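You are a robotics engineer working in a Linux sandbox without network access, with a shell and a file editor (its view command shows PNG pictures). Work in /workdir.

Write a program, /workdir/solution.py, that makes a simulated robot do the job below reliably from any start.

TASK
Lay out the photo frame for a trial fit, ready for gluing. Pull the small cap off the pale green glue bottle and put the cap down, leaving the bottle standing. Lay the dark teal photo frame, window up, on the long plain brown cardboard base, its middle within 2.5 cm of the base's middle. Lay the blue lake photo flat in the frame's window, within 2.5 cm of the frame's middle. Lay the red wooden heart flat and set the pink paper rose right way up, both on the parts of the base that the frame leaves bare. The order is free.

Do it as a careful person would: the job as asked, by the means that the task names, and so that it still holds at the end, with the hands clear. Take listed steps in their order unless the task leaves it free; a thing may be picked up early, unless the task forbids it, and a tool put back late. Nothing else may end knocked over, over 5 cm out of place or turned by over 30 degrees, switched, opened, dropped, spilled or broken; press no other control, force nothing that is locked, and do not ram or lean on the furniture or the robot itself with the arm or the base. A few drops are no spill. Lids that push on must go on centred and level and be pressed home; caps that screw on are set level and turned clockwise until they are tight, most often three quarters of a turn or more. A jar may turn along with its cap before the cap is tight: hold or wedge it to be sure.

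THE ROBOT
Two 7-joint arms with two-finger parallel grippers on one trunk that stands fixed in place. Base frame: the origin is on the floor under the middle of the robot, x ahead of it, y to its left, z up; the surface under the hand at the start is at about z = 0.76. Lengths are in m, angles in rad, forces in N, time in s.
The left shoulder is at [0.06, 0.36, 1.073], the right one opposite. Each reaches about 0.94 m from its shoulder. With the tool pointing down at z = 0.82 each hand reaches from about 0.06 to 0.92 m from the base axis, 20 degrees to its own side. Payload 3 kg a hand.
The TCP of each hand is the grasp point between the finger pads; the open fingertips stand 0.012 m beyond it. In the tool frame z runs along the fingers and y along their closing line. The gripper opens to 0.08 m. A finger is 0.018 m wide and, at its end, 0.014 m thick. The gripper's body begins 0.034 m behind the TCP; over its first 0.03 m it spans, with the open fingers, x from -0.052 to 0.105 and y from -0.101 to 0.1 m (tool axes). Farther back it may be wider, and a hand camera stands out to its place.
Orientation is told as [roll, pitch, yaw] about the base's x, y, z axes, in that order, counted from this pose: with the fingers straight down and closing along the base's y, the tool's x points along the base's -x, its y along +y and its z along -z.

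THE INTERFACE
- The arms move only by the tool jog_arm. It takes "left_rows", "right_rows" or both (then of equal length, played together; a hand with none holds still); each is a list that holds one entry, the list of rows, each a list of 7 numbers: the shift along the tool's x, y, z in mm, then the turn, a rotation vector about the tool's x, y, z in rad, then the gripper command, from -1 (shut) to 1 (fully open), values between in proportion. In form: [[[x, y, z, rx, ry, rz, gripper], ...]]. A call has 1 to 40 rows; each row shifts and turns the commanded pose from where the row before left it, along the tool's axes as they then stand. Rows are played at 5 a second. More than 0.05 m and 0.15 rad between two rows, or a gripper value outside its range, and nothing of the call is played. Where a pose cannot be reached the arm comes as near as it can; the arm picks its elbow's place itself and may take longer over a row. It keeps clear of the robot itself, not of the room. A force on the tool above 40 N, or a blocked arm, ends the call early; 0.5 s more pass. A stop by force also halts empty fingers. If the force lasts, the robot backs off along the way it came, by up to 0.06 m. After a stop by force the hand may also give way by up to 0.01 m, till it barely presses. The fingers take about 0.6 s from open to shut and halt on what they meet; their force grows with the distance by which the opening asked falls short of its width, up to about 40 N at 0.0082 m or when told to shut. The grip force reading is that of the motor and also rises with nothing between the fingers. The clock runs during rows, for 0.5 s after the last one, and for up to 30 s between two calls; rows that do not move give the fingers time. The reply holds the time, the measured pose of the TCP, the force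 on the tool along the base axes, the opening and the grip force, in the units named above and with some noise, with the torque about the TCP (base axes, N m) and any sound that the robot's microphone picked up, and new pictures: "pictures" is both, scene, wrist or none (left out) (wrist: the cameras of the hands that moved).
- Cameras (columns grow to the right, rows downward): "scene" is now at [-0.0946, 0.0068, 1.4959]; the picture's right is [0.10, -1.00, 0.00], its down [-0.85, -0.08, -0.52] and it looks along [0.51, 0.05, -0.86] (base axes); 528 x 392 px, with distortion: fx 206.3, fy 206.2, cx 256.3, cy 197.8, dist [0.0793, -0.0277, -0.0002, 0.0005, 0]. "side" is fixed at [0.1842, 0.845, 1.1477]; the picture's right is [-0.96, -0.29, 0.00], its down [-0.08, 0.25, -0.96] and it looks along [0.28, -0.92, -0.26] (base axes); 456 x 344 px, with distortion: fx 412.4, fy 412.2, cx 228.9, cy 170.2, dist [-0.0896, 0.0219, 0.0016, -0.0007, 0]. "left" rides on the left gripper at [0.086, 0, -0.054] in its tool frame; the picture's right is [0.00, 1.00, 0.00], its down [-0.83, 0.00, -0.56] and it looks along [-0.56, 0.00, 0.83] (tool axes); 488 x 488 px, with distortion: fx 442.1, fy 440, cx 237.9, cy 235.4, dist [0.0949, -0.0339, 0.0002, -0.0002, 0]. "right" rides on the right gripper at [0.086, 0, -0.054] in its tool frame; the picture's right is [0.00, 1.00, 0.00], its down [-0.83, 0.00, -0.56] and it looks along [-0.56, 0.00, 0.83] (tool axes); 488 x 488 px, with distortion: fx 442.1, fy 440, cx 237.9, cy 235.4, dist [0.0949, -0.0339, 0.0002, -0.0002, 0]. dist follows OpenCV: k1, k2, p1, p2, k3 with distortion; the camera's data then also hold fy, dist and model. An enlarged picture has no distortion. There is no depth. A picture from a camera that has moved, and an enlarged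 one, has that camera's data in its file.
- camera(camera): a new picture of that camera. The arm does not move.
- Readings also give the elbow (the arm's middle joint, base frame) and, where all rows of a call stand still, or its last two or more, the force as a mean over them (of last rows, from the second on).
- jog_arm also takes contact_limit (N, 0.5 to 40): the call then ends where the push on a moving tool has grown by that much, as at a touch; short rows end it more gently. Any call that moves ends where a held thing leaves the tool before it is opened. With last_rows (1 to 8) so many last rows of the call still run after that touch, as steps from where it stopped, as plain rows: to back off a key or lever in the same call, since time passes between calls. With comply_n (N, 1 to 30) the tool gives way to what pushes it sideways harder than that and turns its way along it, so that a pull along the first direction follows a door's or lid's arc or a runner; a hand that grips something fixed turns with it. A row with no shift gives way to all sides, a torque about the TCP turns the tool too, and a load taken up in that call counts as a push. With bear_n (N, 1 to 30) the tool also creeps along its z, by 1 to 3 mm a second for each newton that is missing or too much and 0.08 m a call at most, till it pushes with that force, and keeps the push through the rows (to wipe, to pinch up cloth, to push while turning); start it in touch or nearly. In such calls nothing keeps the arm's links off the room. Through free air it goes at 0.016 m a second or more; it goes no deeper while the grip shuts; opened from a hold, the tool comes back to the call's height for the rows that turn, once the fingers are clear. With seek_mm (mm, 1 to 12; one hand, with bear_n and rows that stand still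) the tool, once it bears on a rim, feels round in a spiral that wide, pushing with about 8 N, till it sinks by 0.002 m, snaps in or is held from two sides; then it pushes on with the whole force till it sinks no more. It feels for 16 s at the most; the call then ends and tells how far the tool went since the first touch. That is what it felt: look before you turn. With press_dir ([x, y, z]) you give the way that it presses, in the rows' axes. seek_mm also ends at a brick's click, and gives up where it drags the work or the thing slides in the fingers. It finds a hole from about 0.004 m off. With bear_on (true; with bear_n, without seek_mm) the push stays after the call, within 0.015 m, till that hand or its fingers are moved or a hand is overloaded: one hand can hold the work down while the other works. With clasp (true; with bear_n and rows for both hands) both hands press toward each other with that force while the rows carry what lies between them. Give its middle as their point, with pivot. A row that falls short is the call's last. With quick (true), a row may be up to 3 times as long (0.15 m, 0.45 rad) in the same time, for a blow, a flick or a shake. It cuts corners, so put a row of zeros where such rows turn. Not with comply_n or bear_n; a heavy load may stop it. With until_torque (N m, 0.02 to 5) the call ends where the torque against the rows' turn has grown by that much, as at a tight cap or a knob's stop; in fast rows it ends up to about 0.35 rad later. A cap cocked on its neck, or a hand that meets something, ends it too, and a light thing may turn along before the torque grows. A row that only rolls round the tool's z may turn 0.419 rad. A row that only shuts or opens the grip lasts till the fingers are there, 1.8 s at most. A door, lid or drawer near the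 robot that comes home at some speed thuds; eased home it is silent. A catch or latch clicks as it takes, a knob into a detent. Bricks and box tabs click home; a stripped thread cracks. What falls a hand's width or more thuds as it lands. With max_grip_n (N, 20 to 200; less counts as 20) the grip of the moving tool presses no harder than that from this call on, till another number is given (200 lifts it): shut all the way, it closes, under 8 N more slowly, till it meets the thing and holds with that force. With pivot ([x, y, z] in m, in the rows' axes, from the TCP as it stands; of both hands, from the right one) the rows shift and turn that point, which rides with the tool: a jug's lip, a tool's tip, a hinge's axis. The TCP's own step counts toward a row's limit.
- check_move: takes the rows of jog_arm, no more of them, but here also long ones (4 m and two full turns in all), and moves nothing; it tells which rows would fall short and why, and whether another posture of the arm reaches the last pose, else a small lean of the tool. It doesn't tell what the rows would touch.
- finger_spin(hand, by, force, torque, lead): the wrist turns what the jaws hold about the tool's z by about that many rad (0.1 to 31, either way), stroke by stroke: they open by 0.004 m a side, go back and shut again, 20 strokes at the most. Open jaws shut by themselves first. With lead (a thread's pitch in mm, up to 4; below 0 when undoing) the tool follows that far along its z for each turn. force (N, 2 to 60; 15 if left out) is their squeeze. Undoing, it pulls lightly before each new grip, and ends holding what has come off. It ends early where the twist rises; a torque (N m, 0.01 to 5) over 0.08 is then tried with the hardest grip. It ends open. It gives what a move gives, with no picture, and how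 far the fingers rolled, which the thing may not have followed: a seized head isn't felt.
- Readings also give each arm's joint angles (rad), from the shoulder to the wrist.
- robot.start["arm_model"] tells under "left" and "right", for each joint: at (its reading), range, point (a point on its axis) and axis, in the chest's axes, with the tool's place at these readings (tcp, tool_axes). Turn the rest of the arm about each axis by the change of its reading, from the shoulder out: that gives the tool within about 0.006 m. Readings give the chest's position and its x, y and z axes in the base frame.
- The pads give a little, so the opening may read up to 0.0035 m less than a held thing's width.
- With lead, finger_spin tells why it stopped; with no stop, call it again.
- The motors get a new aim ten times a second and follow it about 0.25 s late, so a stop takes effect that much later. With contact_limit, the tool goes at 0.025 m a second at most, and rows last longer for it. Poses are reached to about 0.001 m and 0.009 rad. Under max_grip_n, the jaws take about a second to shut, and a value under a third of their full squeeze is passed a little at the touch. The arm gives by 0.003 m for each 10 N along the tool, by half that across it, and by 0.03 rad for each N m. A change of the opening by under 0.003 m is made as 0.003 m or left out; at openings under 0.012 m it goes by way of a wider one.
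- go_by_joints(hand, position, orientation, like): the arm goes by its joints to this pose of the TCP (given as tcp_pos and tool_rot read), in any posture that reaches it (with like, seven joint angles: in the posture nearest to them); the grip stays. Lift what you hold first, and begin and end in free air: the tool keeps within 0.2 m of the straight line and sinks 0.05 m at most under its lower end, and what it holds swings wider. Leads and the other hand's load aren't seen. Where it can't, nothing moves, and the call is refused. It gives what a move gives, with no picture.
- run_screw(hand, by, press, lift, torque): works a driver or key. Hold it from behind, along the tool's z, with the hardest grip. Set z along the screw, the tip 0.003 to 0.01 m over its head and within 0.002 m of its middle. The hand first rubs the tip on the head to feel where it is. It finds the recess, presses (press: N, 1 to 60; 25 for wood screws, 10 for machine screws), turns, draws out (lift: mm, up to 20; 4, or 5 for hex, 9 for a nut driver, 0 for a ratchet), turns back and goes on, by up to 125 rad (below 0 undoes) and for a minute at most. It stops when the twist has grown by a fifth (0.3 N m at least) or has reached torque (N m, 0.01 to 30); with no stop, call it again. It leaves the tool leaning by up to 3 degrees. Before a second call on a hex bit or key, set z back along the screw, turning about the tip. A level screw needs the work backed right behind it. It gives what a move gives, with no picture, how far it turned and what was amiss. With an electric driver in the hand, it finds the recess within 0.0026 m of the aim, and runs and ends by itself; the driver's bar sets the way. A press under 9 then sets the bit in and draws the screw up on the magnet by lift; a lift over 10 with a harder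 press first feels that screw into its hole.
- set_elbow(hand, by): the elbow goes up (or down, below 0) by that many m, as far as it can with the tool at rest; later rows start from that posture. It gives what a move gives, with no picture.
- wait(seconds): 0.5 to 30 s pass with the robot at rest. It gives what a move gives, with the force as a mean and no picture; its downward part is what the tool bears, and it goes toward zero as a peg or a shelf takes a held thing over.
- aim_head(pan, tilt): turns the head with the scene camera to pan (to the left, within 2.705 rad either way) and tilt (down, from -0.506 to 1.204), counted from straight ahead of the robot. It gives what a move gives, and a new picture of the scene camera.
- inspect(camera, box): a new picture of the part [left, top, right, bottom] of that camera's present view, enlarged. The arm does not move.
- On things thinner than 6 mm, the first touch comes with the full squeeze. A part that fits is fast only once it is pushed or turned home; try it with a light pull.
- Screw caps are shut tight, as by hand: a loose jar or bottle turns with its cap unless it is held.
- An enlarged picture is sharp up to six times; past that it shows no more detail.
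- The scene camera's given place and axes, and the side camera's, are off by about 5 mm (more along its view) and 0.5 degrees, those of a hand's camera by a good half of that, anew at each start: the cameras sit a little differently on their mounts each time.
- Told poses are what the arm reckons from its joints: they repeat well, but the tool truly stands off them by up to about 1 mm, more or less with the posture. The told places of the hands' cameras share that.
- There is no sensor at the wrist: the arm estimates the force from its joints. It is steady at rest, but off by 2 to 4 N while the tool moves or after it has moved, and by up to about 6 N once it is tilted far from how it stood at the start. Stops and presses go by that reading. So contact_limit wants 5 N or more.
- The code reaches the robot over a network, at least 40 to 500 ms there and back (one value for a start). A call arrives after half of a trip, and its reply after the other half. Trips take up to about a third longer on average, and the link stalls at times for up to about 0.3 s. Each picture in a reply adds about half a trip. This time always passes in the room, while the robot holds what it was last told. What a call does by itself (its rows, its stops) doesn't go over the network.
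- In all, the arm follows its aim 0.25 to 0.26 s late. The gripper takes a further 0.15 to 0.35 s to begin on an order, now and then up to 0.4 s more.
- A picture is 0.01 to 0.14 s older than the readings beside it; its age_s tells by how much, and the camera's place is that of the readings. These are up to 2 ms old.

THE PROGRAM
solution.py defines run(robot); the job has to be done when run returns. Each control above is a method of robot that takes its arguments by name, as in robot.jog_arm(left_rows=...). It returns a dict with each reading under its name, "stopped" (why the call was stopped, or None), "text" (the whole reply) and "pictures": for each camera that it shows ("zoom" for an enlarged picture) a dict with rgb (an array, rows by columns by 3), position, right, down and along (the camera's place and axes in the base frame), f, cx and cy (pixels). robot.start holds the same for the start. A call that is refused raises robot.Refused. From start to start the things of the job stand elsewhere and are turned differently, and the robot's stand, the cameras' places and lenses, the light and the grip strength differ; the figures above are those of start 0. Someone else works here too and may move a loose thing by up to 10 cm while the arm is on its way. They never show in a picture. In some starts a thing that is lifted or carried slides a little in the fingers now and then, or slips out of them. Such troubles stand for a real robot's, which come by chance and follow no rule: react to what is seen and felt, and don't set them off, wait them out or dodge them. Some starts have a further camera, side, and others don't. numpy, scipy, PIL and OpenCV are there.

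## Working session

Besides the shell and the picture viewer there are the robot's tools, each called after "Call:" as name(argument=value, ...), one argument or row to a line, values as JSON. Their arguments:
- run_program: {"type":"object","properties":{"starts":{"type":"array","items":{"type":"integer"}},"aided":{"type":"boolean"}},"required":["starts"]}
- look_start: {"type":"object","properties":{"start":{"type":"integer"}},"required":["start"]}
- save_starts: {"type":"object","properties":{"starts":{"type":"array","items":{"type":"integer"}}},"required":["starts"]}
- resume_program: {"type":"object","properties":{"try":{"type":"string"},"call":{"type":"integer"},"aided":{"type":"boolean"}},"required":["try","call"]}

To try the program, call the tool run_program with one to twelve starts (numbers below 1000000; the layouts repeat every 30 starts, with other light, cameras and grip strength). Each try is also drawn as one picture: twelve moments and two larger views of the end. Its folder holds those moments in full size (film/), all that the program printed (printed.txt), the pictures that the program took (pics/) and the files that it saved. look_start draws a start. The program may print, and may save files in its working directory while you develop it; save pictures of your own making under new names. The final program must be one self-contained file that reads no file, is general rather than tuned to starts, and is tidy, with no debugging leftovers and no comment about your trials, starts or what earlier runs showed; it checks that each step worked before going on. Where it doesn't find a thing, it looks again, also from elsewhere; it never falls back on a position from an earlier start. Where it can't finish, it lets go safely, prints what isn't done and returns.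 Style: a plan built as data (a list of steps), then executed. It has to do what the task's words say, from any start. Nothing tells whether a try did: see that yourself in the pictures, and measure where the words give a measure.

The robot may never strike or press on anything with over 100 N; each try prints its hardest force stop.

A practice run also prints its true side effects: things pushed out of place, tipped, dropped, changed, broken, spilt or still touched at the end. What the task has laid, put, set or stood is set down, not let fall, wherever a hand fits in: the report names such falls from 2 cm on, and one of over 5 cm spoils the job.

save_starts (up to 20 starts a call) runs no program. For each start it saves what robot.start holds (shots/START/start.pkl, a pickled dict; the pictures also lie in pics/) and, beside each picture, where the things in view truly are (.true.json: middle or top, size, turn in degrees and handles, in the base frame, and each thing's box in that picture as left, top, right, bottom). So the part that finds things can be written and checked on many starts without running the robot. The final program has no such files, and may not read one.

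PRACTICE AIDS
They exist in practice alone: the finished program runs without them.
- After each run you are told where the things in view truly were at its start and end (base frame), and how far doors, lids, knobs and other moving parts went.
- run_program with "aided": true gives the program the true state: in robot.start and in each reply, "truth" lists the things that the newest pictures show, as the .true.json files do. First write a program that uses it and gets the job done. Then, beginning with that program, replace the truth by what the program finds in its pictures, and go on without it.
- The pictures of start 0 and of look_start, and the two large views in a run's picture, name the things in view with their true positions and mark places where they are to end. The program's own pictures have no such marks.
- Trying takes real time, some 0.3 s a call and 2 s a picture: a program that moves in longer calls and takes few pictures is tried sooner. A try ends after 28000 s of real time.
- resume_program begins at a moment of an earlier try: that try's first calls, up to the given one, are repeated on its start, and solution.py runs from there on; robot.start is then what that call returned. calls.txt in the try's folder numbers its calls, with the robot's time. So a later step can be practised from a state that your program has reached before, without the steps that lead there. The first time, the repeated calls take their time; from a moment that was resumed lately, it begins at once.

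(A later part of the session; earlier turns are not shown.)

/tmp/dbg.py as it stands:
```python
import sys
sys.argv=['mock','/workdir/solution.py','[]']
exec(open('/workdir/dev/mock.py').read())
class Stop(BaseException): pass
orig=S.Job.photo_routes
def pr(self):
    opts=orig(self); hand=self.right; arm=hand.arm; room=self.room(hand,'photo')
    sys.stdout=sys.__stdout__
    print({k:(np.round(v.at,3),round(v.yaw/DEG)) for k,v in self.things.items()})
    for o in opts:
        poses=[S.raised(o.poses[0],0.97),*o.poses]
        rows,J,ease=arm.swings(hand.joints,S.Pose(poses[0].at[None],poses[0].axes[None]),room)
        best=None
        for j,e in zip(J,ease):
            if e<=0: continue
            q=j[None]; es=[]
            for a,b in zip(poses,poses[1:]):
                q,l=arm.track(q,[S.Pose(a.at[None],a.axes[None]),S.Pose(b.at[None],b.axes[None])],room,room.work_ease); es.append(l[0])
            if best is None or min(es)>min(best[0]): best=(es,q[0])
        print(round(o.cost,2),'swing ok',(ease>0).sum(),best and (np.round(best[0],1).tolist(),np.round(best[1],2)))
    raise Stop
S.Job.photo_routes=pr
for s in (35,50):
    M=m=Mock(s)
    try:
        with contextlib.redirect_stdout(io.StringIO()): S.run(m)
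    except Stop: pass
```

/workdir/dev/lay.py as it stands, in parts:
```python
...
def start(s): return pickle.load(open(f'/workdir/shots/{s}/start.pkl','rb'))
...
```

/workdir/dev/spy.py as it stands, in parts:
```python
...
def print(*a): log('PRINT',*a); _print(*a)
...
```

```bash
cd /workdir/dev && sed -i 's/        rows,J,ease=arm.swings(/        arm.seeds=np.random.default_rng(1).uniform([-1.6, -0.3, -1.6, 0.9, -2.6, 0.3, -3.3], [2.2, 1.4, 1.6, 2.4, 2.6, 2.4, 1.8], (50, 7)); rows,J,ease=arm.swings(/; s/for s in (35,50)/for s in (35,)/; s/best=(es,q\[0\])/best=(es,np.r_[j,q[0]])/' /tmp/dbg.py && python3 /tmp/dbg.py | tr -s ' ' | cut -c1-260; python3 -c "
import sys; sys.path.insert(0,'/workdir/dev'); import lay; print(lay.start(0)['arm_model']['right']['range'])"
```

```text
{'frame': (array([ 0.783, -0.173, 0.77 ]), -100), 'base': (array([ 0.783, -0.173, 0.76 ]), -10), 'photo': (array([0.439, 0.02 , 0.76 ]), 0), 'heart': (array([ 0.831, -0.379, 0.76 ]), 27), 'rose': (array([ 0.538, -0.293, 0.76 ]), 243), 'bottle': (array([0.5 , 0
0.0 swing ok 28 ([-1.9, -1.9, -0.2, -1.6, -2.9, -2.2, -28.1, -26.6, -29.4, -18.3, -18.1, -5.0, -27.5], array([-0.45, -0.78, 1.58, 2.63, 0.46, 0.25, -0.75, -2.56, -1.49,
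 2.4 , 0.42, 0.33, 1.58, 0.51]))
0.14 swing ok 28 ([1.0, 1.0, 1.0, 1.0, 1.0, 1.0, -3.9, -14.7, -5.3, -15.6, -5.8, -15.1, -13.3], array([ 1.26, -0.09, -0.28, 2.53, -1.25, 0.63, 0.43, 0.58, 1.24,
 -0.39, 0.8 , -0.03, 1.39, 0.57]))
0.28 swing ok 28 ([-1.9, -1.9, -0.2, -1.6, -2.9, -2.2, -0.8, 1.0, 0.9, 0.4, -1.1, -18.3, -13.1], array([-0.45, -0.78, 1.58, 2.63, 0.46, 0.25, -0.75, -2.68, -1.6 ,
 2.42, 0.12, 0.32, 1.71, 0.55]))
0.0 swing ok 28 ([-0.9, -0.0, 0.1, -0.4, -1.6, -0.8, 0.1, 0.1, 0.1, 0.2, 0.3, 0.4, 0.3], array([-0.99, -0.59, 2.03, 2.05, 2.86, -0.52, -3.29, -2.27, -1.34,
 1.96, 1.44, 1.74, 1.4 , -3.57]))
0.14 swing ok 28 ([-0.9, -0.0, 0.1, -0.4, -1.6, -0.8, 0.4, 0.3, 0.3, 0.3, 0.3, 0.4, 0.3], array([-0.99, -0.59, 2.03, 2.05, 2.86, -0.52, -3.29, -2.34, -1.22,
 2.12, 1.44, 1.59, 1.29, -3.58]))
0.28 swing ok 28 ([-0.9, -0.0, 0.1, -0.4, -1.6, -0.8, 0.7, 0.7, 0.6, 0.5, 0.4, 0.4, 0.3], array([-0.99, -0.59, 2.03, 2.05, 2.86, -0.52, -3.29, -2.43, -1.1 ,
 2.3 , 1.44, 1.43, 1.17, -3.57]))
0.0 swing ok 21 ([-0.5, -0.8, 0.1, -1.5, -2.8, -1.9, -31.4, -26.9, -29.9, -18.9, -18.2, -4.7, -27.7], array([ 2.79, 0.36, -1.84, 2.59, -0.8 , 0.33, -2.98, 0.53, 1.43,
 -0.46, 0.45, 0.06, 1.55, -2.59]))
0.14 swing ok 21 ([1.0, 1.0, 1.0, 1.0, 1.0, 1.0, -3.9, -14.9, -5.3, -15.7, -5.9, -15.2, -13.4], array([ 1.32, -0.09, -0.35, 2.53, -1.25, 0.64, -2.71, 0.59, 1.25,
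 -0.4 , 0.8 , -0.01, 1.39, -2.57]))
0.28 swing ok 21 ([1.0, 1.0, 1.0, 1.0, 1.0, 1.0, 0.8, 1.0, 1.0, 0.5, -3.8, -5.6, -22.1], array([ 1.71, -0.11, -0.73, 2.53, -1.29, 0.67, -2.69, 0.55, 1.38,
 -0.43, 0.54, 0.03, 1.51, -2.58]))
0.0 swing ok 21 ([-0.7, 0.0, 0.5, -0.4, -1.7, -0.8, 0.4, 1.0, 1.0, 1.0, 1.0, 1.0, 1.0], array([ 2.06, 0.5 , -0.95, 2.08, 2.61, -0.55, 0.08, 0.89, 1.4 ,
 -1.25, 1.45, 1.82, 1.46, -0.42]))
0.14 swing ok 21 ([-0.7, 0.0, 0.5, -0.4, -1.7, -0.8, 0.8, 1.0, 1.0, 1.0, 1.0, 1.0, 1.0], array([ 2.06, 0.5 , -0.95, 2.08, 2.61, -0.55, 0.08, 0.84, 1.27,
 -1.1 , 1.44, 1.66, 1.35, -0.44]))
0.28 swing ok 21 ([-0.7, 0.0, 0.5, -0.4, -1.7, -0.8, 1.0, 1.0, 1.0, 1.0, 1.0, 1.0, 1.0], array([ 2.06, 0.5 , -0.95, 2.08, 2.61, -0.55, 0.08, 0.76, 1.15,
 -0.93, 1.44, 1.51, 1.22, -0.44]))
[[-2.86234, 2.86234], [-1.72788, 1.72788], [-2.86234, 2.86234], [0.10472, 3.03687], [-2.86234, 2.86234], [-0.57596, 3.12414], [-3.64774, 2.07694]]
```

Call:
run_program(
  starts=[37,39,40,41,43,44,45,46,48,50,51,54],
  aided=true,
)

```text
start 37: the program ran to its end; ended at 248 s after 127 calls; force stops 0; side effects: none; picture: runs/015_start37/film.png
truly, at the start (base frame, m): glue bottle middle [0.712, 0.216, 0.824], turned -69.0 degrees; photo frame middle [0.509, -0.041, 0.765], turned -90.0 degrees; cardboard base top [0.689, -0.205, 0.77], turned 102.0 degrees; lake photo middle [0.8, -0.06, 0.761], its own corners [[0.748, -0.034, 0.76], [0.756, -0.098, 0.76], [0.852, -0.086, 0.76], [0.844, -0.023, 0.76]], 100% lying open; wooden heart middle [0.804, -0.369, 0.762], turned -102.0 degrees; cardboard base middle [0.691, -0.205, 0.765], turned 106.0 degrees; rolled paper rose middle [0.498, -0.252, 0.766], turned -163.0 degrees; glue bottle cap middle [0.712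, 0.216, 0.88], turned -69.0 degrees
truly, at the end (base frame, m): glue bottle middle [0.712, 0.216, 0.824], turned -69.0 degrees; photo frame middle [0.691, -0.205, 0.775], turned -170.0 degrees; cardboard base top [0.689, -0.205, 0.77], turned 102.0 degrees; lake photo middle [0.693, -0.209, 0.776], its own corners [[0.716, -0.155, 0.774], [0.653, -0.167, 0.774], [0.67, -0.262, 0.774], [0.733, -0.251, 0.774]], 100% lying open; wooden heart middle [0.77, -0.186, 0.772], turned -50.0 degrees; cardboard base middle [0.691, -0.205, 0.765], turned 106.0 degrees; rolled paper rose middle [0.605, -0.22, 0.776], turned -163.0 degrees
truly, parts that move: printer power key slides from 0 (shut) to 2 (open) mm: -0 at the start, -0 to -0 on the way, -0 at the end; printer print key slides from 0 (shut) to 2 (open) mm: -0 at the start, -0 to -0 on the way, -0 at the end
All done.

start 39: the program ran to its end; ended at 400 s after 190 calls; force stops 0; side effects: none; picture: runs/015_start39/film.png
truly, at the start (base frame, m): glue bottle middle [0.801, 0.102, 0.824], turned 27.0 degrees; photo frame middle [0.608, -0.005, 0.765], turned -90.0 degrees; cardboard base top [0.63, -0.21, 0.77], turned -4.0 degrees; lake photo middle [0.75, -0.06, 0.761], its own corners [[0.698, -0.034, 0.76], [0.706, -0.098, 0.76], [0.802, -0.086, 0.76], [0.794, -0.023, 0.76]], 100% lying open; wooden heart middle [0.775, -0.251, 0.762], turned 133.0 degrees; cardboard base middle [0.629, -0.212, 0.765], turned 0.0 degrees; rolled paper rose middle [0.516, -0.382, 0.766], turned -10.0 degrees; glue bottle cap middle [0.801, 0.102, 0.88], turned 27.0 degrees; cardboard dress cut-out middle [0.805, 0.235, 0.762], turned -85.0 degrees; poppies photo middle [0.725, 0.46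, 0.762], its own corners [[0.682, 0.499, 0.76], [0.672, 0.436, 0.76], [0.768, 0.421, 0.76], [0.778, 0.484, 0.76]], 100% lying open; cardboard strut middle [0.85, 0.31, 0.762], turned -102.0 degrees; marked backing board middle [0.86, 0.435, 0.762], turned -4.0 degrees
truly, at the end (base frame, m): glue bottle middle [0.802, 0.103, 0.824], turned 28.0 degrees; photo frame middle [0.598, -0.204, 0.775], turned -73.0 degrees; cardboard base top [0.595, -0.208, 0.77], turned 12.0 degrees; lake photo middle [0.593, -0.206, 0.776], its own corners [[0.537, -0.191, 0.776], [0.558, -0.252, 0.774], [0.65, -0.221, 0.775], [0.629, -0.161, 0.779]], 100% lying open; wooden heart middle [0.577, -0.123, 0.772], turned -168.0 degrees; cardboard base middle [0.595, -0.21, 0.765], turned 16.0 degrees; rolled paper rose middle [0.613, -0.289, 0.776], turned -12.0 degrees; glue bottle cap middle [0.454, 0.27, 0.771], turned -15.0 degrees
truly, parts that move: printer print key slides from 0 (shut) to 2 (open) mm: -0 at the start, -0 to -0 on the way, -0 at the end; printer power key slides from 0 (shut) to 2 (open) mm: -0 at the start, -0 to -0 on the way, -0 at the end
All done.

start 40: the program ran to its end; ended at 277 s after 140 calls; force stops 0; side effects: none; picture: runs/015_start40/film.png
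truly, at the start (base frame, m): glue bottle middle [0.75, 0.106, 0.824], turned 121.0 degrees; photo frame middle [0.431, -0.006, 0.765], turned -90.0 degrees; cardboard base top [0.63, -0.26, 0.77], turned -4.0 degrees; lake photo middle [0.75, -0.11, 0.761], its own corners [[0.698, -0.084, 0.76], [0.706, -0.148, 0.76], [0.802, -0.136, 0.76], [0.794, -0.073, 0.76]], 100% lying open; wooden heart middle [0.743, -0.282, 0.762], turned 86.0 degrees; cardboard base middle [0.629, -0.262, 0.765], turned 0.0 degrees; rolled paper rose middle [0.581, -0.418, 0.766], turned 37.0 degrees; glue bottle cap middle [0.75, 0.106, 0.88], turned 121.0 degrees; cardboard dress cut-out middle [0.805, 0.185, 0.762], turned -85.0 degrees
truly, at the end (base frame, m): glue bottle middle [0.75, 0.108, 0.824], turned 121.0 degrees; photo frame middle [0.639, -0.263, 0.775], turned -92.0 degrees; cardboard base top [0.63, -0.26, 0.77], turned -4.0 degrees; lake photo middle [0.638, -0.263, 0.775], its own corners [[0.59, -0.23, 0.774], [0.589, -0.294, 0.774], [0.686, -0.296, 0.774], [0.687, -0.232, 0.774]], 100% lying open; wooden heart middle [0.638, -0.177, 0.772], turned 25.0 degrees; cardboard base middle [0.629, -0.262, 0.765], turned 0.0 degrees; rolled paper rose middle [0.624, -0.349, 0.776], turned 36.0 degrees; glue bottle cap middle [0.444, 0.269, 0.771], turned 81.0 degrees
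truly, parts that move: printer power key slides from 0 (shut) to 2 (open) mm: -0 at the start, -0 to -0 on the way, -0 at the end; printer print key slides from 0 (shut) to 2 (open) mm: -0 at the start, -0 to -0 on the way, -0 at the end
Trying to lay the frame on the base: the right hand did not get there: stopped in row 5 (right hand): the held thing left the tool; the commanded pose is now the measured one.
All done.

start 41: the program ran to its end; ended at 338 s after 169 calls; force stops 2, the hardest at 40 N; side effects: none; picture: runs/015_start41/film.png
truly, at the start (base frame, m): glue bottle middle [0.828, -0.009, 0.824], turned 152.0 degrees; photo frame middle [0.412, 0.051, 0.765], turned -90.0 degrees; cardboard base top [0.58, -0.21, 0.77], turned -4.0 degrees; lake photo middle [0.7, -0.06, 0.761], its own corners [[0.648, -0.034, 0.76], [0.656, -0.098, 0.76], [0.752, -0.086, 0.76], [0.744, -0.023, 0.76]], 100% lying open; wooden heart middle [0.799, -0.239, 0.762], turned 125.0 degrees; cardboard base middle [0.579, -0.212, 0.765], turned 0.0 degrees; rolled paper rose middle [0.483, -0.359, 0.766], turned -59.0 degrees; cardboard dress cut-out middle [0.755, 0.235, 0.762], turned -85.0 degrees; glue bottle cap middle [0.828, -0.009, 0.88], turned 152.0 degrees
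truly, at the end (base frame, m): glue bottle middle [0.825, -0.009, 0.824], turned 152.0 degrees; photo frame middle [0.582, -0.21, 0.775], turned -96.0 degrees; cardboard base top [0.58, -0.21, 0.77], turned -4.0 degrees; lake photo middle [0.581, -0.211, 0.775], its own corners [[0.536, -0.175, 0.774], [0.53, -0.239, 0.774], [0.627, -0.248, 0.774], [0.632, -0.184, 0.774]], 100% lying open; wooden heart middle [0.586, -0.125, 0.772], turned 128.0 degrees; cardboard base middle [0.579, -0.212, 0.765], turned 0.0 degrees; rolled paper rose middle [0.572, -0.297, 0.776], turned -58.0 degrees; glue bottle cap middle [0.445, 0.269, 0.771], turned 116.0 degrees
truly, parts that move: printer power key slides from 0 (shut) to 2 (open) mm: -0 at the start, -0 to -0 on the way, -0 at the end; printer print key slides from 0 (shut) to 2 (open) mm: -0 at the start, -0 to -0 on the way, -0 at the end; printer lid turns from 0 (shut) to 105 (open) degrees: -0 at the start, -0 to -0 on the way, -0 at the end
Trying to lay the heart on the base: the heart is not in the fingers (opening 0.0000 m).
All done.

start 43: the program ran to its end; ended at 280 s after 129 calls; force stops 0; side effects: none; picture: runs/015_start43/film.png
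truly, at the start (base frame, m): glue bottle middle [0.581, 0.216, 0.824], turned 5.0 degrees; photo frame middle [0.397, 0.036, 0.765], turned -90.0 degrees; cardboard base top [0.549, -0.201, 0.77], turned 67.0 degrees; lake photo middle [0.65, -0.01, 0.761], its own corners [[0.598, 0.016, 0.76], [0.606, -0.048, 0.76], [0.702, -0.036, 0.76], [0.694, 0.028, 0.76]], 100% lying open; wooden heart middle [0.747, -0.222, 0.762], turned -51.0 degrees; cardboard base middle [0.551, -0.202, 0.765], turned 71.0 degrees; rolled paper rose middle [0.462, -0.346, 0.766], turned 151.0 degrees; glue bottle cap middle [0.581, 0.216, 0.88], turned 5.0 degrees; masking tape roll middle [0.83, -0.2, 0.769], turned -90.0 degrees; green paper sheet middle [0.7, -0.518, 0.762], its own corners [[0.591, -0.373, 0.761], [0.599, -0.668, 0.77], [0.809, -0.661, 0.774], [0.801, -0.367, 0.761]], 100% lying open; cardboard dress cut-out middle [0.705, 0.285, 0.762], turned -85.0 degrees
truly, at the end (base frame, m): glue bottle middle [0.583, 0.218, 0.824], turned 4.0 degrees; photo frame middle [0.549, -0.2, 0.775], turned 156.0 degrees; cardboard base top [0.549, -0.201, 0.77], turned 67.0 degrees; lake photo middle [0.55, -0.199, 0.775], its own corners [[0.598, -0.167, 0.774], [0.54, -0.141, 0.774], [0.501, -0.23, 0.774], [0.56, -0.256, 0.774]], 100% lying open; wooden heart middle [0.625, -0.232, 0.772], turned -111.0 degrees; cardboard base middle [0.551, -0.202, 0.765], turned 71.0 degrees; rolled paper rose middle [0.47, -0.166, 0.776], turned 150.0 degrees; glue bottle cap middle [0.451, 0.27, 0.771], turned -25.0 degrees; poppies photo middle [0.625, 0.51, 0.762], its own corners [[0.582, 0.549, 0.76], [0.572, 0.486, 0.76], [0.668, 0.471, 0.76], [0.678, 0.534, 0.76]], 100% lying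 open
truly, parts that move: printer power key slides from 0 (shut) to 2 (open) mm: -0 at the start, -0 to -0 on the way, -0 at the end; printer print key slides from 0 (shut) to 2 (open) mm: -0 at the start, -0 to -0 on the way, -0 at the end
All done.

start 44: the program ran to its end; ended at 254 s after 130 calls; force stops 0; side effects: none; picture: runs/015_start44/film.png
truly, at the start (base frame, m): glue bottle middle [0.644, 0.012, 0.824], turned -133.0 degrees; photo frame middle [0.482, -0.029, 0.765], turned -90.0 degrees; cardboard base top [0.594, -0.177, 0.77], turned 80.0 degrees; lake photo middle [0.7, -0.06, 0.761], its own corners [[0.648, -0.034, 0.76], [0.656, -0.098, 0.76], [0.752, -0.086, 0.76], [0.744, -0.023, 0.76]], 100% lying open; wooden heart middle [0.69, -0.288, 0.762], turned -85.0 degrees; cardboard base middle [0.596, -0.178, 0.765], turned 84.0 degrees; rolled paper rose middle [0.443, -0.321, 0.766], turned 75.0 degrees; glue bottle cap middle [0.644, 0.012, 0.88], turned -133.0 degrees; cardboard dress cut-out middle [0.755, 0.235, 0.762], turned -85.0 degrees; cardboard strut middle [0.8, 0.31, 0.762], turned -102.0 degrees; poppies photo middle [0.675, 0.46, 0.762], its own corners [[0.632, 0.499, 0.76], [0.622, 0.436, 0.76], [0.718, 0.421, 0.76], [0.728, 0.484, 0.76]], 100% lying open; marked backing board middle [0.81, 0.435, 0.762], turned -4.0 degrees
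truly, at the end (base frame, m): glue bottle middle [0.644, 0.013, 0.824], turned -133.0 degrees; photo frame middle [0.595, -0.177, 0.775], turned -11.0 degrees; cardboard base top [0.594, -0.177, 0.77], turned 80.0 degrees; lake photo middle [0.597, -0.18, 0.775], its own corners [[0.637, -0.138, 0.774], [0.574, -0.126, 0.774], [0.556, -0.222, 0.774], [0.619, -0.233, 0.774]], 100% lying open; wooden heart middle [0.681, -0.192, 0.772], turned -139.0 degrees; cardboard base middle [0.596, -0.178, 0.765], turned 84.0 degrees; rolled paper rose middle [0.509, -0.161, 0.776], turned 74.0 degrees; glue bottle cap middle [0.449, 0.266, 0.771], turned -161.0 degrees
All done.

start 45: the program ran to its end; ended at 378 s after 170 calls; force stops 1, the hardest at 40 N; side effects: none; picture: runs/015_start45/film.png
truly, at the start (base frame, m): glue bottle middle [0.886, 0.096, 0.824], turned 71.0 degrees; photo frame middle [0.526, 0.093, 0.765], turned -90.0 degrees; cardboard base top [0.68, -0.21, 0.77], turned -4.0 degrees; lake photo middle [0.8, -0.06, 0.761], its own corners [[0.748, -0.034, 0.76], [0.756, -0.098, 0.76], [0.852, -0.086, 0.76], [0.844, -0.022, 0.76]], 100% lying open; wooden heart middle [0.852, -0.244, 0.762], turned 12.0 degrees; cardboard base middle [0.679, -0.212, 0.765], turned 0.0 degrees; rolled paper rose middle [0.54, -0.276, 0.766], turned -3.0 degrees; glue bottle cap middle [0.886, 0.096, 0.88], turned 71.0 degrees; poppies photo middle [0.775, 0.46, 0.762], its own corners [[0.732, 0.499, 0.76], [0.722, 0.436, 0.76], [0.818, 0.421, 0.76], [0.828, 0.484, 0.76]], 100% lying open; cardboard dress cut-out middle [0.855, 0.235, 0.762], turned -85.0 degrees; cardboard strut middle [0.9, 0.31, 0.762], turned -102.0 degrees
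truly, at the end (base frame, m): glue bottle middle [0.887, 0.099, 0.824], turned 69.0 degrees; photo frame middle [0.682, -0.21, 0.775], turned -95.0 degrees; cardboard base top [0.68, -0.21, 0.77], turned -4.0 degrees; lake photo middle [0.681, -0.211, 0.776], its own corners [[0.635, -0.174, 0.774], [0.629, -0.238, 0.774], [0.726, -0.247, 0.774], [0.732, -0.184, 0.774]], 100% lying open; wooden heart middle [0.686, -0.126, 0.772], turned -37.0 degrees; cardboard base middle [0.679, -0.212, 0.765], turned 0.0 degrees; rolled paper rose middle [0.674, -0.297, 0.776], turned -6.0 degrees
truly, parts that move: printer power key slides from 0 (shut) to 2 (open) mm: -0 at the start, -0 to -0 on the way, -0 at the end; printer print key slides from 0 (shut) to 2 (open) mm: -0 at the start, -0 to -0 on the way, -0 at the end
Trying to lay the heart on the base: the right hand did not get there: stopped in row 3 (right hand): the held thing left the tool; the commanded pose is now the measured one.
Trying to set the rose on the base: the rose is not in the fingers (opening 0.0000 m).
All done.

start 46: the program ran to its end; ended at 343 s after 145 calls; force stops 0; side effects: none; picture: runs/015_start46/film.png
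truly, at the start (base frame, m): glue bottle middle [0.752, 0.312, 0.824], turned 27.0 degrees; photo frame middle [0.445, -0.035, 0.765], turned -90.0 degrees; cardboard base top [0.63, -0.21, 0.77], turned -4.0 degrees; lake photo middle [0.75, -0.06, 0.761], its own corners [[0.698, -0.034, 0.76], [0.706, -0.098, 0.76], [0.802, -0.086, 0.76], [0.794, -0.023, 0.76]], 100% lying open; wooden heart middle [0.79, -0.375, 0.762], turned -24.0 degrees; cardboard base middle [0.629, -0.212, 0.765], turned 0.0 degrees; rolled paper rose middle [0.517, -0.373, 0.766], turned 136.0 degrees; glue bottle cap middle [0.752, 0.312, 0.88], turned 27.0 degrees; cardboard dress cut-out middle [0.805, 0.235, 0.762], turned -85.0 degrees; poppies photo middle [0.725, 0.46, 0.762], its own corners [[0.682, 0.499, 0.76], [0.672, 0.436, 0.76], [0.768, 0.421, 0.76], [0.778, 0.484, 0.76]], 100% lying open; cardboard strut middle [0.85, 0.31, 0.762], turned -102.0 degrees
truly, at the end (base frame, m): glue bottle middle [0.75, 0.311, 0.824], turned 27.0 degrees; photo frame middle [0.633, -0.211, 0.775], turned -96.0 degrees; cardboard base top [0.63, -0.21, 0.77], turned -4.0 degrees; lake photo middle [0.632, -0.211, 0.776], its own corners [[0.588, -0.174, 0.774], [0.58, -0.237, 0.774], [0.677, -0.249, 0.774], [0.684, -0.185, 0.774]], 100% lying open; wooden heart middle [0.637, -0.13, 0.772], turned 33.0 degrees; cardboard base middle [0.629, -0.212, 0.765], turned 0.0 degrees; rolled paper rose middle [0.622, -0.297, 0.776], turned 122.0 degrees; glue bottle cap middle [0.446, 0.272, 0.771], turned -28.0 degrees
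truly, parts that move: printer power key slides from 0 (shut) to 2 (open) mm: -0 at the start, -0 to -0 on the way, -0 at the end; printer print key slides from 0 (shut) to 2 (open) mm: -0 at the start, -0 to -0 on the way, -0 at the end
Trying to lay the heart on the base: the right hand did not get there: stopped in row 10 (right hand): the held thing left the tool; the commanded pose is now the measured one.
All done.

start 48: the program ran to its end; ended at 274 s after 135 calls; force stops 0; side effects: none; picture: runs/015_start48/film.png
truly, at the start (base frame, m): glue bottle middle [0.751, -0.002, 0.824], turned 105.0 degrees; photo frame middle [0.526, -0.134, 0.765], turned -90.0 degrees; cardboard base top [0.68, -0.26, 0.77], turned -4.0 degrees; lake photo middle [0.8, -0.11, 0.761], its own corners [[0.748, -0.084, 0.76], [0.756, -0.148, 0.76], [0.852, -0.136, 0.76], [0.844, -0.073, 0.76]], 100% lying open; wooden heart middle [0.867, -0.371, 0.762], turned -108.0 degrees; cardboard base middle [0.679, -0.262, 0.765], turned 0.0 degrees; rolled paper rose middle [0.533, -0.46, 0.766], turned -85.0 degrees; glue bottle cap middle [0.751, -0.002, 0.88], turned 105.0 degrees; cardboard dress cut-out middle [0.855, 0.185, 0.762], turned -85.0 degrees
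truly, at the end (base frame, m): glue bottle middle [0.751, 0.0, 0.824], turned 107.0 degrees; photo frame middle [0.683, -0.261, 0.775], turned -95.0 degrees; cardboard base top [0.68, -0.26, 0.77], turned -4.0 degrees; lake photo middle [0.68, -0.261, 0.775], its own corners [[0.635, -0.224, 0.774], [0.629, -0.288, 0.774], [0.725, -0.297, 0.774], [0.731, -0.234, 0.774]], 100% lying open; wooden heart middle [0.688, -0.175, 0.772], turned -48.0 degrees; cardboard base middle [0.679, -0.262, 0.765], turned 0.0 degrees; rolled paper rose middle [0.671, -0.346, 0.776], turned -89.0 degrees
truly, parts that move: glue gun stand turns from 0 (shut) to 95 (open) degrees: 0.2 at the start, 0.2 to 0.2 on the way, 0.2 at the end
All done.

start 50: the program ran to its end; ended at 263 s after 133 calls; force stops 0; side effects: none; picture: runs/015_start50/film.png
truly, at the start (base frame, m): glue bottle middle [0.875, 0.112, 0.824], turned -31.0 degrees; photo frame middle [0.545, 0.135, 0.765], turned -90.0 degrees; cardboard base top [0.68, -0.16, 0.77], turned -4.0 degrees; lake photo middle [0.8, -0.01, 0.761], its own corners [[0.748, 0.016, 0.76], [0.756, -0.048, 0.76], [0.852, -0.036, 0.76], [0.844, 0.028, 0.76]], 100% lying open; wooden heart middle [0.815, -0.246, 0.762], turned 73.0 degrees; cardboard base middle [0.679, -0.162, 0.765], turned 0.0 degrees; rolled paper rose middle [0.498, -0.261, 0.766], turned -146.0 degrees
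truly, at the end (base frame, m): glue bottle middle [0.876, 0.114, 0.824], turned -31.0 degrees; photo frame middle [0.682, -0.158, 0.775], turned -95.0 degrees; cardboard base top [0.68, -0.16, 0.77], turned -4.0 degrees; lake photo middle [0.679, -0.16, 0.775], its own corners [[0.634, -0.124, 0.774], [0.628, -0.188, 0.774], [0.725, -0.196, 0.774], [0.73, -0.133, 0.774]], 100% lying open; wooden heart middle [0.687, -0.073, 0.772], turned 143.0 degrees; cardboard base middle [0.679, -0.162, 0.765], turned 0.0 degrees; rolled paper rose middle [0.673, -0.244, 0.776], turned -146.0 degrees; glue bottle cap middle [0.552, 0.264, 0.771], turned -73.0 degrees
truly, parts that move: printer power key slides from 0 (shut) to 2 (open) mm: -0 at the start, -0 to -0 on the way, -0 at the end; printer print key slides from 0 (shut) to 2 (open) mm: -0 at the start, -0 to -0 on the way, -0 at the end
All done.

start 51: the program ran to its end; ended at 301 s after 136 calls; force stops 0; side effects: none; picture: runs/015_start51/film.png
truly, at the start (base frame, m): glue bottle middle [0.78, 0.31, 0.824], turned -132.0 degrees; photo frame middle [0.621, 0.07, 0.765], turned -90.0 degrees; cardboard base top [0.698, -0.178, 0.77], turned 74.0 degrees; lake photo middle [0.8, -0.06, 0.761], its own corners [[0.748, -0.034, 0.76], [0.756, -0.098, 0.76], [0.852, -0.086, 0.76], [0.844, -0.023, 0.76]], 100% lying open; wooden heart middle [0.806, -0.292, 0.762], turned 67.0 degrees; cardboard base middle [0.7, -0.179, 0.765], turned 78.0 degrees; rolled paper rose middle [0.496, -0.281, 0.766], turned 40.0 degrees; glue bottle cap middle [0.78, 0.31, 0.88], turned -132.0 degrees; poppies photo middle [0.775, 0.46, 0.762], its own corners [[0.732, 0.499, 0.76], [0.722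, 0.436, 0.76], [0.818, 0.421, 0.76], [0.828, 0.484, 0.76]], 100% lying open; cardboard dress cut-out middle [0.855, 0.235, 0.762], turned -85.0 degrees; cardboard strut middle [0.9, 0.31, 0.762], turned -102.0 degrees
truly, at the end (base frame, m): glue bottle middle [0.773, 0.315, 0.824], turned -132.0 degrees; photo frame middle [0.697, -0.179, 0.775], turned -17.0 degrees; cardboard base top [0.698, -0.178, 0.77], turned 74.0 degrees; lake photo middle [0.697, -0.182, 0.775], its own corners [[0.741, -0.145, 0.774], [0.68, -0.127, 0.774], [0.652, -0.219, 0.774], [0.713, -0.238, 0.774]], 100% lying open; wooden heart middle [0.781, -0.202, 0.772], turned 67.0 degrees; cardboard base middle [0.7, -0.179, 0.765], turned 78.0 degrees; rolled paper rose middle [0.612, -0.154, 0.776], turned 41.0 degrees
truly, parts that move: printer power key slides from 0 (shut) to 2 (open) mm: -0 at the start, -0 to -0 on the way, -0 at the end; printer print key slides from 0 (shut) to 2 (open) mm: -0 at the start, -0 to -0 on the way, -0 at the end
All done.

start 54: the program ran to its end; ended at 358 s after 180 calls; force stops 0; side effects: none; picture: runs/015_start54/film.png
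truly, at the start (base frame, m): glue bottle middle [0.793, 0.116, 0.824], turned -126.0 degrees; photo frame middle [0.346, -0.118, 0.765], turned -90.0 degrees; cardboard base top [0.603, -0.213, 0.77], turned 89.0 degrees; lake photo middle [0.65, -0.11, 0.761], its own corners [[0.598, -0.084, 0.76], [0.606, -0.148, 0.76], [0.702, -0.136, 0.76], [0.694, -0.072, 0.76]], 100% lying open; wooden heart middle [0.667, -0.41, 0.762], turned -22.0 degrees; cardboard base middle [0.605, -0.214, 0.765], turned 93.0 degrees; rolled paper rose middle [0.382, -0.275, 0.766], turned -122.0 degrees; glue bottle cap middle [0.793, 0.116, 0.88], turned -126.0 degrees; cardboard dress cut-out middle [0.705, 0.185, 0.762], turned -85.0 degrees; cardboard strut middle [0.75, 0.26, 0.762], turned -102.0 degrees; poppies photo middle [0.625, 0.41, 0.762], its own corners [[0.582, 0.449, 0.76], [0.572, 0.386, 0.76], [0.668, 0.371, 0.76], [0.678, 0.434, 0.76]], 100% lying open; marked backing board middle [0.76, 0.385, 0.762], turned -4.0 degrees; glue brush middle [0.866, 0.293, 0.765], turned -86.0 degrees; glue pot lid middle [0.965, 0.15, 0.807], turned -90.0 degrees; masking tape roll middle [0.83, -0.3, 0.769], turned -90.0 degrees; paint brush middle [0.904, 0.323, 0.765], turned -93.0 degrees
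truly, at the end (base frame, m): glue bottle middle [0.792, 0.117, 0.824], turned -126.0 degrees; photo frame middle [0.607, -0.214, 0.775], turned 177.0 degrees; cardboard base top [0.603, -0.213, 0.77], turned 89.0 degrees; lake photo middle [0.605, -0.213, 0.775], its own corners [[0.639, -0.166, 0.774], [0.575, -0.163, 0.774], [0.571, -0.26, 0.774], [0.635, -0.262, 0.774]], 100% lying open; wooden heart middle [0.69, -0.213, 0.772], turned 40.0 degrees; cardboard base middle [0.605, -0.214, 0.765], turned 93.0 degrees; rolled paper rose middle [0.517, -0.211, 0.776], turned -122.0 degrees; glue bottle cap middle [0.449, 0.275, 0.771], turned -158.0 degrees; poppies photo middle [0.625, 0.41, 0.762], its own corners [[0.582, 0.449, 0.76], [0.572, 0.386, 0.76], [0.668, 0.371, 0.76], [0.678, 0.434, 0.76]], 100% lying open
truly, parts that move: printer print key slides from 0 (shut) to 2 (open) mm: -0 at the start, -0 to -0 on the way, -0 at the end; printer power key slides from 0 (shut) to 2 (open) mm: -0 at the start, -0 to -0 on the way, -0 at the end
Trying to pull the cap off and put it down: the right hand did not get there: it fell short.
Trying to lay the frame on the base: the right hand did not get there: stopped in row 7 (right hand): the held thing left the tool; the commanded pose is now the measured one.
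All done.
```

```bash
cd /workdir; grep -v '^  ' runs/015_start39/log.txt | sed -n '/STEP lay the frame/,$p' | cut -c1-130; for s in 41 45; do echo == $s; grep -B7 -A6 -E 'exceed|above|40' runs/015_start$s/log.txt | grep -B7 -A6 -E 'stopped.*(N|blocked)' | cut -c1-260; done; echo == 54; grep -B8 -A8 'fell short' runs/015_start54/log.txt | cut -c1-200
```

```text
STEP lay the frame on the base 39
 see 41 base 0.91 [ 0.631  -0.2098  0.76  ] 85.2 err [2.  2.2 0. ] 0.2
 see 43 frame 0.88 [ 0.6072 -0.0049  0.76  ] 0.3 err [-0.8  0.1  0. ] 0.3
 window [-0.6 -1. ] [1.  1.  1.  0.9] 1.005 seated False
 see 53 frame 0.94 [ 0.6302 -0.2097  0.77  ] -4.9 err [-0.8  0.3  0. ] 0.1
 see 53 base 0.71 [ 0.6305 -0.2103  0.76  ] 85.3 err [1.5 1.7 0. ] 0.3
STEP lay the photo in the window 53
 edge 0.3746 -> 0.3725
 see 58 photo 0.78 [ 0.7494 -0.0602  0.76  ] 7.0 err [-0.6  0.   0. ] 0.2
 window [-0.6 -1. ] [1.  1.  1.  0.9] 1.005 seated False
 see 68 frame 0.91 [ 0.631  -0.2099  0.77  ] -4.8 err [0.  0.1 0. ] 0.2
 window [-1.1 -0.3] [0.9 0.9 1.  1. ] 1.005 seated False
 see 70 photo 0.70 [0.3881 0.0186 0.76  ] -0.0 err [-0.4 -0.4  1. ] -0.0
 window [-1.1 -0.3] [0.9 0.9 1.  1. ] 1.005 seated False
 see 84 frame 0.61 [ 0.6309 -0.2097  0.77  ] -5.0 err [-0.1  0.3  0. ] 0.0
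 see 84 photo 0.68 [ 0.6337 -0.209   0.774 ] -4.6 err [-0.3  0.8  0. ] 0.4
 window [-1.1 -0.3] [0.9 0.9 1.  1. ] 1.005 seated False
 see 86 frame 0.61 [ 0.6307 -0.2096  0.77  ] -5.0 err [-0.3  0.4  0. ] 0.0
 see 86 photo 0.69 [ 0.6334 -0.2092  0.774 ] -4.7 err [-0.6  0.5  0. ] 0.3
 window [-1.1 -0.3] [0.9 0.9 1.  1. ] 1.005 seated False
 see 94 frame 0.65 [ 0.6299 -0.2128  0.77  ] -3.5 err [0.9 0.2 0. ] 0.5
 see 94 photo 0.57 [ 0.6996 -0.2427  0.76  ] 4.7 err [-14.2  -2.   -3. ] 0.6
 window [-1.4 -0.6] [0.5 0.9 1.  0.8] 1.009 seated False
 edge 0.3725 -> 0.372
 see 98 frame 0.44 NONE
 see 98 photo 0.59 NONE
 window [-1.4 -0.6] [0.5 0.9 1.  0.8] 1.009 seated False
 see 102 frame 0.72 [ 0.6304 -0.2128  0.77  ] -3.2 err [1.4 0.2 0. ] 0.8
 see 102 photo 0.46 NONE
 window [-1.4 -0.6] [0.5 0.9 1.  0.8] 1.009 seated False
 survey photo 0.47 [ 0.7336 -0.2503  0.76  ] 16.9 err [20.1 -9.6 -3. ] 12.9
 see 110 photo 0.48 NONE
 window [-1.4 -0.6] [0.5 0.9 1.  0.8] 1.009 seated False
 see 114 photo 0.51 [ 0.7063 -0.2432  0.76  ] 6.2 err [-7.2 -2.4 -3. ] 2.2
 window [-1.4 -0.6] [0.5 0.9 1.  0.8] 1.009 seated False
 see 124 frame 0.93 [ 0.599  -0.2035  0.77  ] 17.0 err [1.  0.5 0. ] -0.0
 window [-1.1 -0.9] [0.9 0.9 1.  1. ] 1.001 seated False
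 see 126 photo 0.78 [0.3926 0.1615 0.76  ] -0.4 err [-1.1  1.5  0. ] -0.4
 window [-1.1 -0.9] [0.9 0.9 1.  1. ] 1.001 seated False
 see 137 frame 0.58 [ 0.5988 -0.204   0.77  ] 17.3 err [0.8 0.  0. ] 0.3
 see 137 photo 0.60 [ 0.5903 -0.2091  0.774 ] -161.8 err [-1.4 -0.1  0. ] 0.8
 window [-1.1 -0.9] [0.9 0.9 1.  1. ] 1.001 seated False
STEP lay the heart on the base 137
 see 139 frame 0.55 [ 0.5993 -0.2038  0.77  ] 17.2 err [1.3 0.2 0. ] 0.2
 see 139 base 0.74 [ 0.594  -0.2089  0.76  ] 101.1 err [-1.   1.1  0. ] 0.1
 see 141 frame 0.56 [ 0.5989 -0.2041  0.77  ] 17.2 err [ 0.9 -0.1  0. ] 0.2
 see 141 base 0.73 [ 0.5942 -0.2089  0.76  ] 101.1 err [-0.8  1.1  0. ] 0.1
 see 143 heart 0.90 [ 0.7755 -0.2504  0.76  ] 225.0 err [ 0.5 -0.4  0. ] 3.0
 see 154 frame 0.60 [ 0.5987 -0.2039  0.77  ] 16.9 err [0.7 0.1 0. ] -0.1
 see 154 base 0.65 [ 0.5967 -0.2077  0.76  ] 101.2 err [1.7 2.3 0. ] 0.2
 see 154 heart 0.90 [ 0.579  -0.1242  0.77  ] 282.0 err [ 2.  -1.2  0. ] 0.0
STEP set the rose on the base 154
 see 156 rose 0.80 [ 0.5174 -0.3817  0.76  ] 0.0 err [1.4 0.3 0. ] -0.0
 see 167 frame 0.61 [ 0.5986 -0.2037  0.77  ] 16.9 err [0.6 0.3 0. ] -0.1
 see 167 base 0.62 [ 0.5967 -0.2075  0.76  ] 101.2 err [1.7 2.5 0. ] 0.2
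 see 167 heart 0.88 [ 0.579  -0.1238  0.77  ] 279.0 err [ 2.  -0.8  0. ] -3.0
 see 167 rose 0.76 [ 0.6149 -0.2892  0.77  ] 0.0 err [ 1.9 -0.2  0. ] -0.0
STEP take the right hand clear 167
STEP stand the bottle back in its place 168
 see 174 bottle 0.55 [0.8052 0.0997 0.76  ] 0.0 err [ 3.2 -3.3  0. ] 0.0
STEP take the left hand clear 174
STEP look over the finished work 175
 see 177 frame 0.58 [ 0.5986 -0.2043  0.77  ] 17.2 err [ 0.6 -0.3  0. ] 0.2
 see 177 base 0.64 [ 0.5983 -0.2083  0.76  ] 101.3 err [3.3 1.7 0. ] 0.3
 see 177 heart 0.92 [ 0.5796 -0.1243  0.77  ] 279.0 err [ 2.6 -1.3  0. ] -3.0
 see 177 rose 0.87 [ 0.6144 -0.2894  0.77  ] 0.0 err [ 1.4 -0.4  0. ] -0.0
 see 179 frame 0.60 [ 0.5988 -0.2037  0.77  ] 17.3 err [0.8 0.3 0. ] 0.3
 see 179 photo 0.79 [ 0.5955 -0.2076  0.774 ] -162.8 err [3.7 1.4 0. ] -0.2
 window [-1.1 -0.9] [0.9 0.9 1.  1. ] 1.001 seated False
STEP lay the photo in the window 179
 see 181 frame 0.59 [ 0.5988 -0.2038  0.77  ] 17.3 err [0.8 0.2 0. ] 0.3
 see 181 photo 0.74 [ 0.5959 -0.2081  0.774 ] -162.8 err [4.1 0.9 0. ] -0.2
 window [-1.1 -0.9] [0.9 0.9 1.  1. ] 1.001 seated False
 see 189 frame 0.60 [ 0.5988 -0.2038  0.77  ] 17.3 err [0.8 0.2 0. ] 0.3
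 see 189 photo 0.76 [ 0.5969 -0.2056  0.774 ] 18.2 err [3.4 0.7 0. ] -0.1
 window [-1.1 -0.9] [0.9 0.9 1.  1. ] 1.001 seated True
STEP take the right hand clear 189
PRINT All done.
== 41
  101 t=206.3 jog r n=5 p=[0.8027, -0.2512, 0.8559] F=[0.1, -0.4, 0.2] op=0.0798 
 see 102 heart 0.88 [ 0.7958 -0.2402  0.76  ] 213.0 err [-3.2 -1.2  0. ] -2.0
  103 t=210.3 jog r n=13 p=[0.7831, -0.2494, 0.8573] F=[0.8, 0.4, 0.4] op=0.0798 
 see 104 heart 0.88 [ 0.796  -0.2398  0.76  ] 216.0 err [-3.  -0.8  0. ] 1.0
  105 t=212.7 jog r n=6 p=[0.7906, -0.2429, 0.789] F=[-0.6, 0.3, 1.9] op=0.0498 
  106 t=216.8 jog r n=17 p=[0.7912, -0.2432, 0.7719] F=[-1.5, -1.0, 5.7] op=0.0498 
  107 t=217.7 jog r n=1 p=[0.7914, -0.2433, 0.7719] F=[-0.5, -0.7, 4.6] op=0.0498 
  108 t=219.0 jog r n=4 p=[0.7914, -0.2432, 0.7719] F=[-0.7, 0.3, 1.1] op=0.0357 stopped in row 1 (right hand): the force on the tool passed its limit at 40 N (the readings are from after the stop); the commanded pose is now the measured one
  109 t=223.5 jog r n=19 p=[0.5853, -0.1303, 0.8032] F=[1.2, -0.1, -0.7] op=0.0 
  110 t=224.6 jog r n=2 p=[0.5841, -0.1295, 0.7932] F=[0.3, -0.5, 2.6] op=0.0 
  111 t=227.1 jog r n=9 p=[0.5849, -0.1291, 0.7832] F=[0.7, 1.2, 2.2] op=0.0 
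PRINT Trying to lay the heart on the base: the heart is not in the fingers (opening 0.0000 m).
  112 t=228.6 jog r n=4 p=[0.585, -0.1291, 0.7834] F=[0.7, 1.3, 2.2] op=0.0 
  113 t=229.9 jog r n=2 p=[0.585, -0.1291, 0.7834] F=[0.7, 1.3, 2.2] op=0.0199 
--
 see 129 heart 0.87 [ 0.7972 -0.2398  0.76  ] 216.0 err [-1.8 -0.8  0. ] 1.0
  130 t=256.1 jog r n=3 p=[0.7816, -0.2318, 0.9704] F=[0.8, 0.5, 0.3] op=0.0796 
  131 t=261.2 jog r n=10 p=[0.8001, -0.2244, 0.8565] F=[-1.2, -0.4, 0.9] op=0.0796 
 see 132 heart 0.95 [ 0.7965 -0.2402  0.76  ] 222.0 err [-2.5 -1.2  0. ] 7.0
  133 t=263.6 jog r n=6 p=[0.7931, -0.2387, 0.789] F=[0.0, -0.9, 2.7] op=0.0496 
  134 t=267.7 jog r n=17 p=[0.7934, -0.2391, 0.772] F=[-0.4, -0.4, 5.8] op=0.0498 
  135 t=268.6 jog r n=1 p=[0.7934, -0.2391, 0.772] F=[0.0, -0.2, 4.6] op=0.0496 
  136 t=270.1 jog r n=4 p=[0.7926, -0.239, 0.7721] F=[1.0, 0.9, 2.6] op=0.0288 stopped in row 1 (right hand): the force on the tool passed its limit at 40 N (the readings are from after the stop); the commanded pose is now the measured one
  137 t=274.6 jog r n=19 p=[0.5836, -0.1246, 0.8024] F=[1.8, -0.2, 0.6] op=0.0277 
  138 t=275.5 jog r n=1 p=[0.5839, -0.1241, 0.7926] F=[0.4, -0.2, 2.4] op=0.0277 
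  139 t=277.8 jog r n=8 p=[0.5827, -0.1236, 0.7837] F=[0.3, -0.1, 2.1] op=0.0277 
  140 t=279.3 jog r n=2 p=[0.5827, -0.1236, 0.7837] F=[0.2, -0.3, 2.0] op=0.0437 
  141 t=280.8 jog r n=4 p=[0.5824, -0.124, 0.8333] F=[0.9, 0.1, -0.8] op=0.0437 
  142 t=282.6 jog r n=5 p=[0.5224, -0.1107, 1.0088] F=[2.2, 0.6, 0.2] op=0.0798 
== 45
 see 130 heart 0.90 [ 0.6882 -0.1233  0.77  ] 54.0 err [2.2 2.7 0. ] 1.0
STEP set the rose on the base 130
  131 t=290.8 jog r n=6 p=[0.542, -0.292, 0.8614] F=[1.1, -1.3, 2.3] op=0.0799 
 see 132 rose 0.80 [ 0.5416 -0.2765  0.76  ] 0.0 err [ 1.6 -0.5  0. ] -0.0
  133 t=293.5 jog r n=6 p=[0.5416, -0.2766, 0.7887] F=[1.8, 0.2, 1.1] op=0.0428 
  134 t=297.8 jog r n=17 p=[0.5423, -0.2767, 0.7724] F=[0.7, -0.8, 2.3] op=0.0428 
  135 t=298.9 jog r n=1 p=[0.5427, -0.2767, 0.7724] F=[-0.2, -1.0, 5.7] op=0.0428 
  136 t=300.5 jog r n=4 p=[0.5407, -0.2767, 0.7727] F=[0.2, -0.4, 0.6] op=0.0252 stopped in row 1 (right hand): the force on the tool passed its limit at 40 N (the readings are from after the stop); the commanded pose is now the measured one
  137 t=303.8 jog r n=12 p=[0.6754, -0.2963, 0.8031] F=[-1.0, 0.2, 1.2] op=0.0 
  138 t=305.1 jog r n=2 p=[0.675, -0.2953, 0.7931] F=[1.5, -0.3, 1.3] op=0.0 
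  139 t=307.8 jog r n=9 p=[0.6734, -0.295, 0.783] F=[1.9, 1.4, 1.2] op=0.0 
PRINT Trying to set the rose on the base: the rose is not in the fingers (opening 0.0000 m).
  140 t=309.4 jog r n=4 p=[0.6735, -0.295, 0.7832] F=[1.9, 1.4, 1.2] op=0.0 
  141 t=311.1 jog r n=2 p=[0.6744, -0.2947, 0.783] F=[1.8, 1.3, 1.3] op=0.0202 
== 54
 see 29 bottle 0.75 [0.5014 0.3033 0.76  ] 0.0 err [-0.6 -0.7 -1. ] 0.0
  30 t=57.0 jog r n=4 p=[0.5021, 0.2856, 0.9104] F=[1.3, -0.1, 2.0] op=0.0351 
  31 t=59.8 jog r n=11 p=[0.5001, 0.3034, 0.8868] F=[1.2, -0.5, 2.3] op=0.0351 
  32 t=62.2 jog r n=4 p=[0.5007, 0.3031, 0.8869] F=[3.3, 0.3, 1.5] op=0.0132 
  33 t=64.8 jog r n=10 p=[0.5009, 0.3038, 0.9134] F=[0.8, -0.1, 0.8] op=0.0132 
  34 t=66.2 jog r n=4 p=[0.4492, 0.2739, 0.9144] F=[-0.1, 0.0, 0.8] op=0.0132 
  35 t=67.9 jog r n=6 p=[0.4499, 0.2724, 0.7972] F=[1.4, -0.7, 1.7] op=0.009 
  36 t=68.9 jog r n=2 p=[0.4499, 0.2744, 0.7964] F=[-2.7, -4.7, 18.2] op=0.0093 
PRINT Trying to pull the cap off and put it down: the right hand did not get there: it fell short.
  37 t=70.3 jog r n=4 p=[0.45, 0.2745, 0.7963] F=[-2.0, -4.6, 18.1] op=0.0093 
  38 t=71.8 jog r n=31 p=[0.4495, 0.2746, 0.796] F=[0.3, -0.1, 2.5] op=0.0093 stopped in row 4 (right hand): the force on the tool changed by as much as was asked; the commanded pose now lies on the r
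  39 t=72.8 jog r n=2 p=[0.4483, 0.2742, 0.7984] F=[0.6, -0.1, 2.7] op=0.0093 
  40 t=74.7 jog r n=33 p=[0.4486, 0.2744, 0.7959] F=[1.3, 0.0, 2.9] op=0.0093 stopped in row 7 (right hand): the force on the tool changed by as much as was asked; the commanded pose now lies on the r
  41 t=75.5 jog r n=1 p=[0.4485, 0.2744, 0.7969] F=[1.1, 0.7, 1.1] op=0.0093 
  42 t=76.7 jog r n=2 p=[0.4486, 0.2744, 0.7969] F=[1.0, 0.5, 1.2] op=0.0291 
  43 t=79.7 jog r n=12 p=[0.4484, 0.257, 0.9698] F=[0.4, -0.5, 0.6] op=0.0291 
STEP lay the frame on the base 43
```

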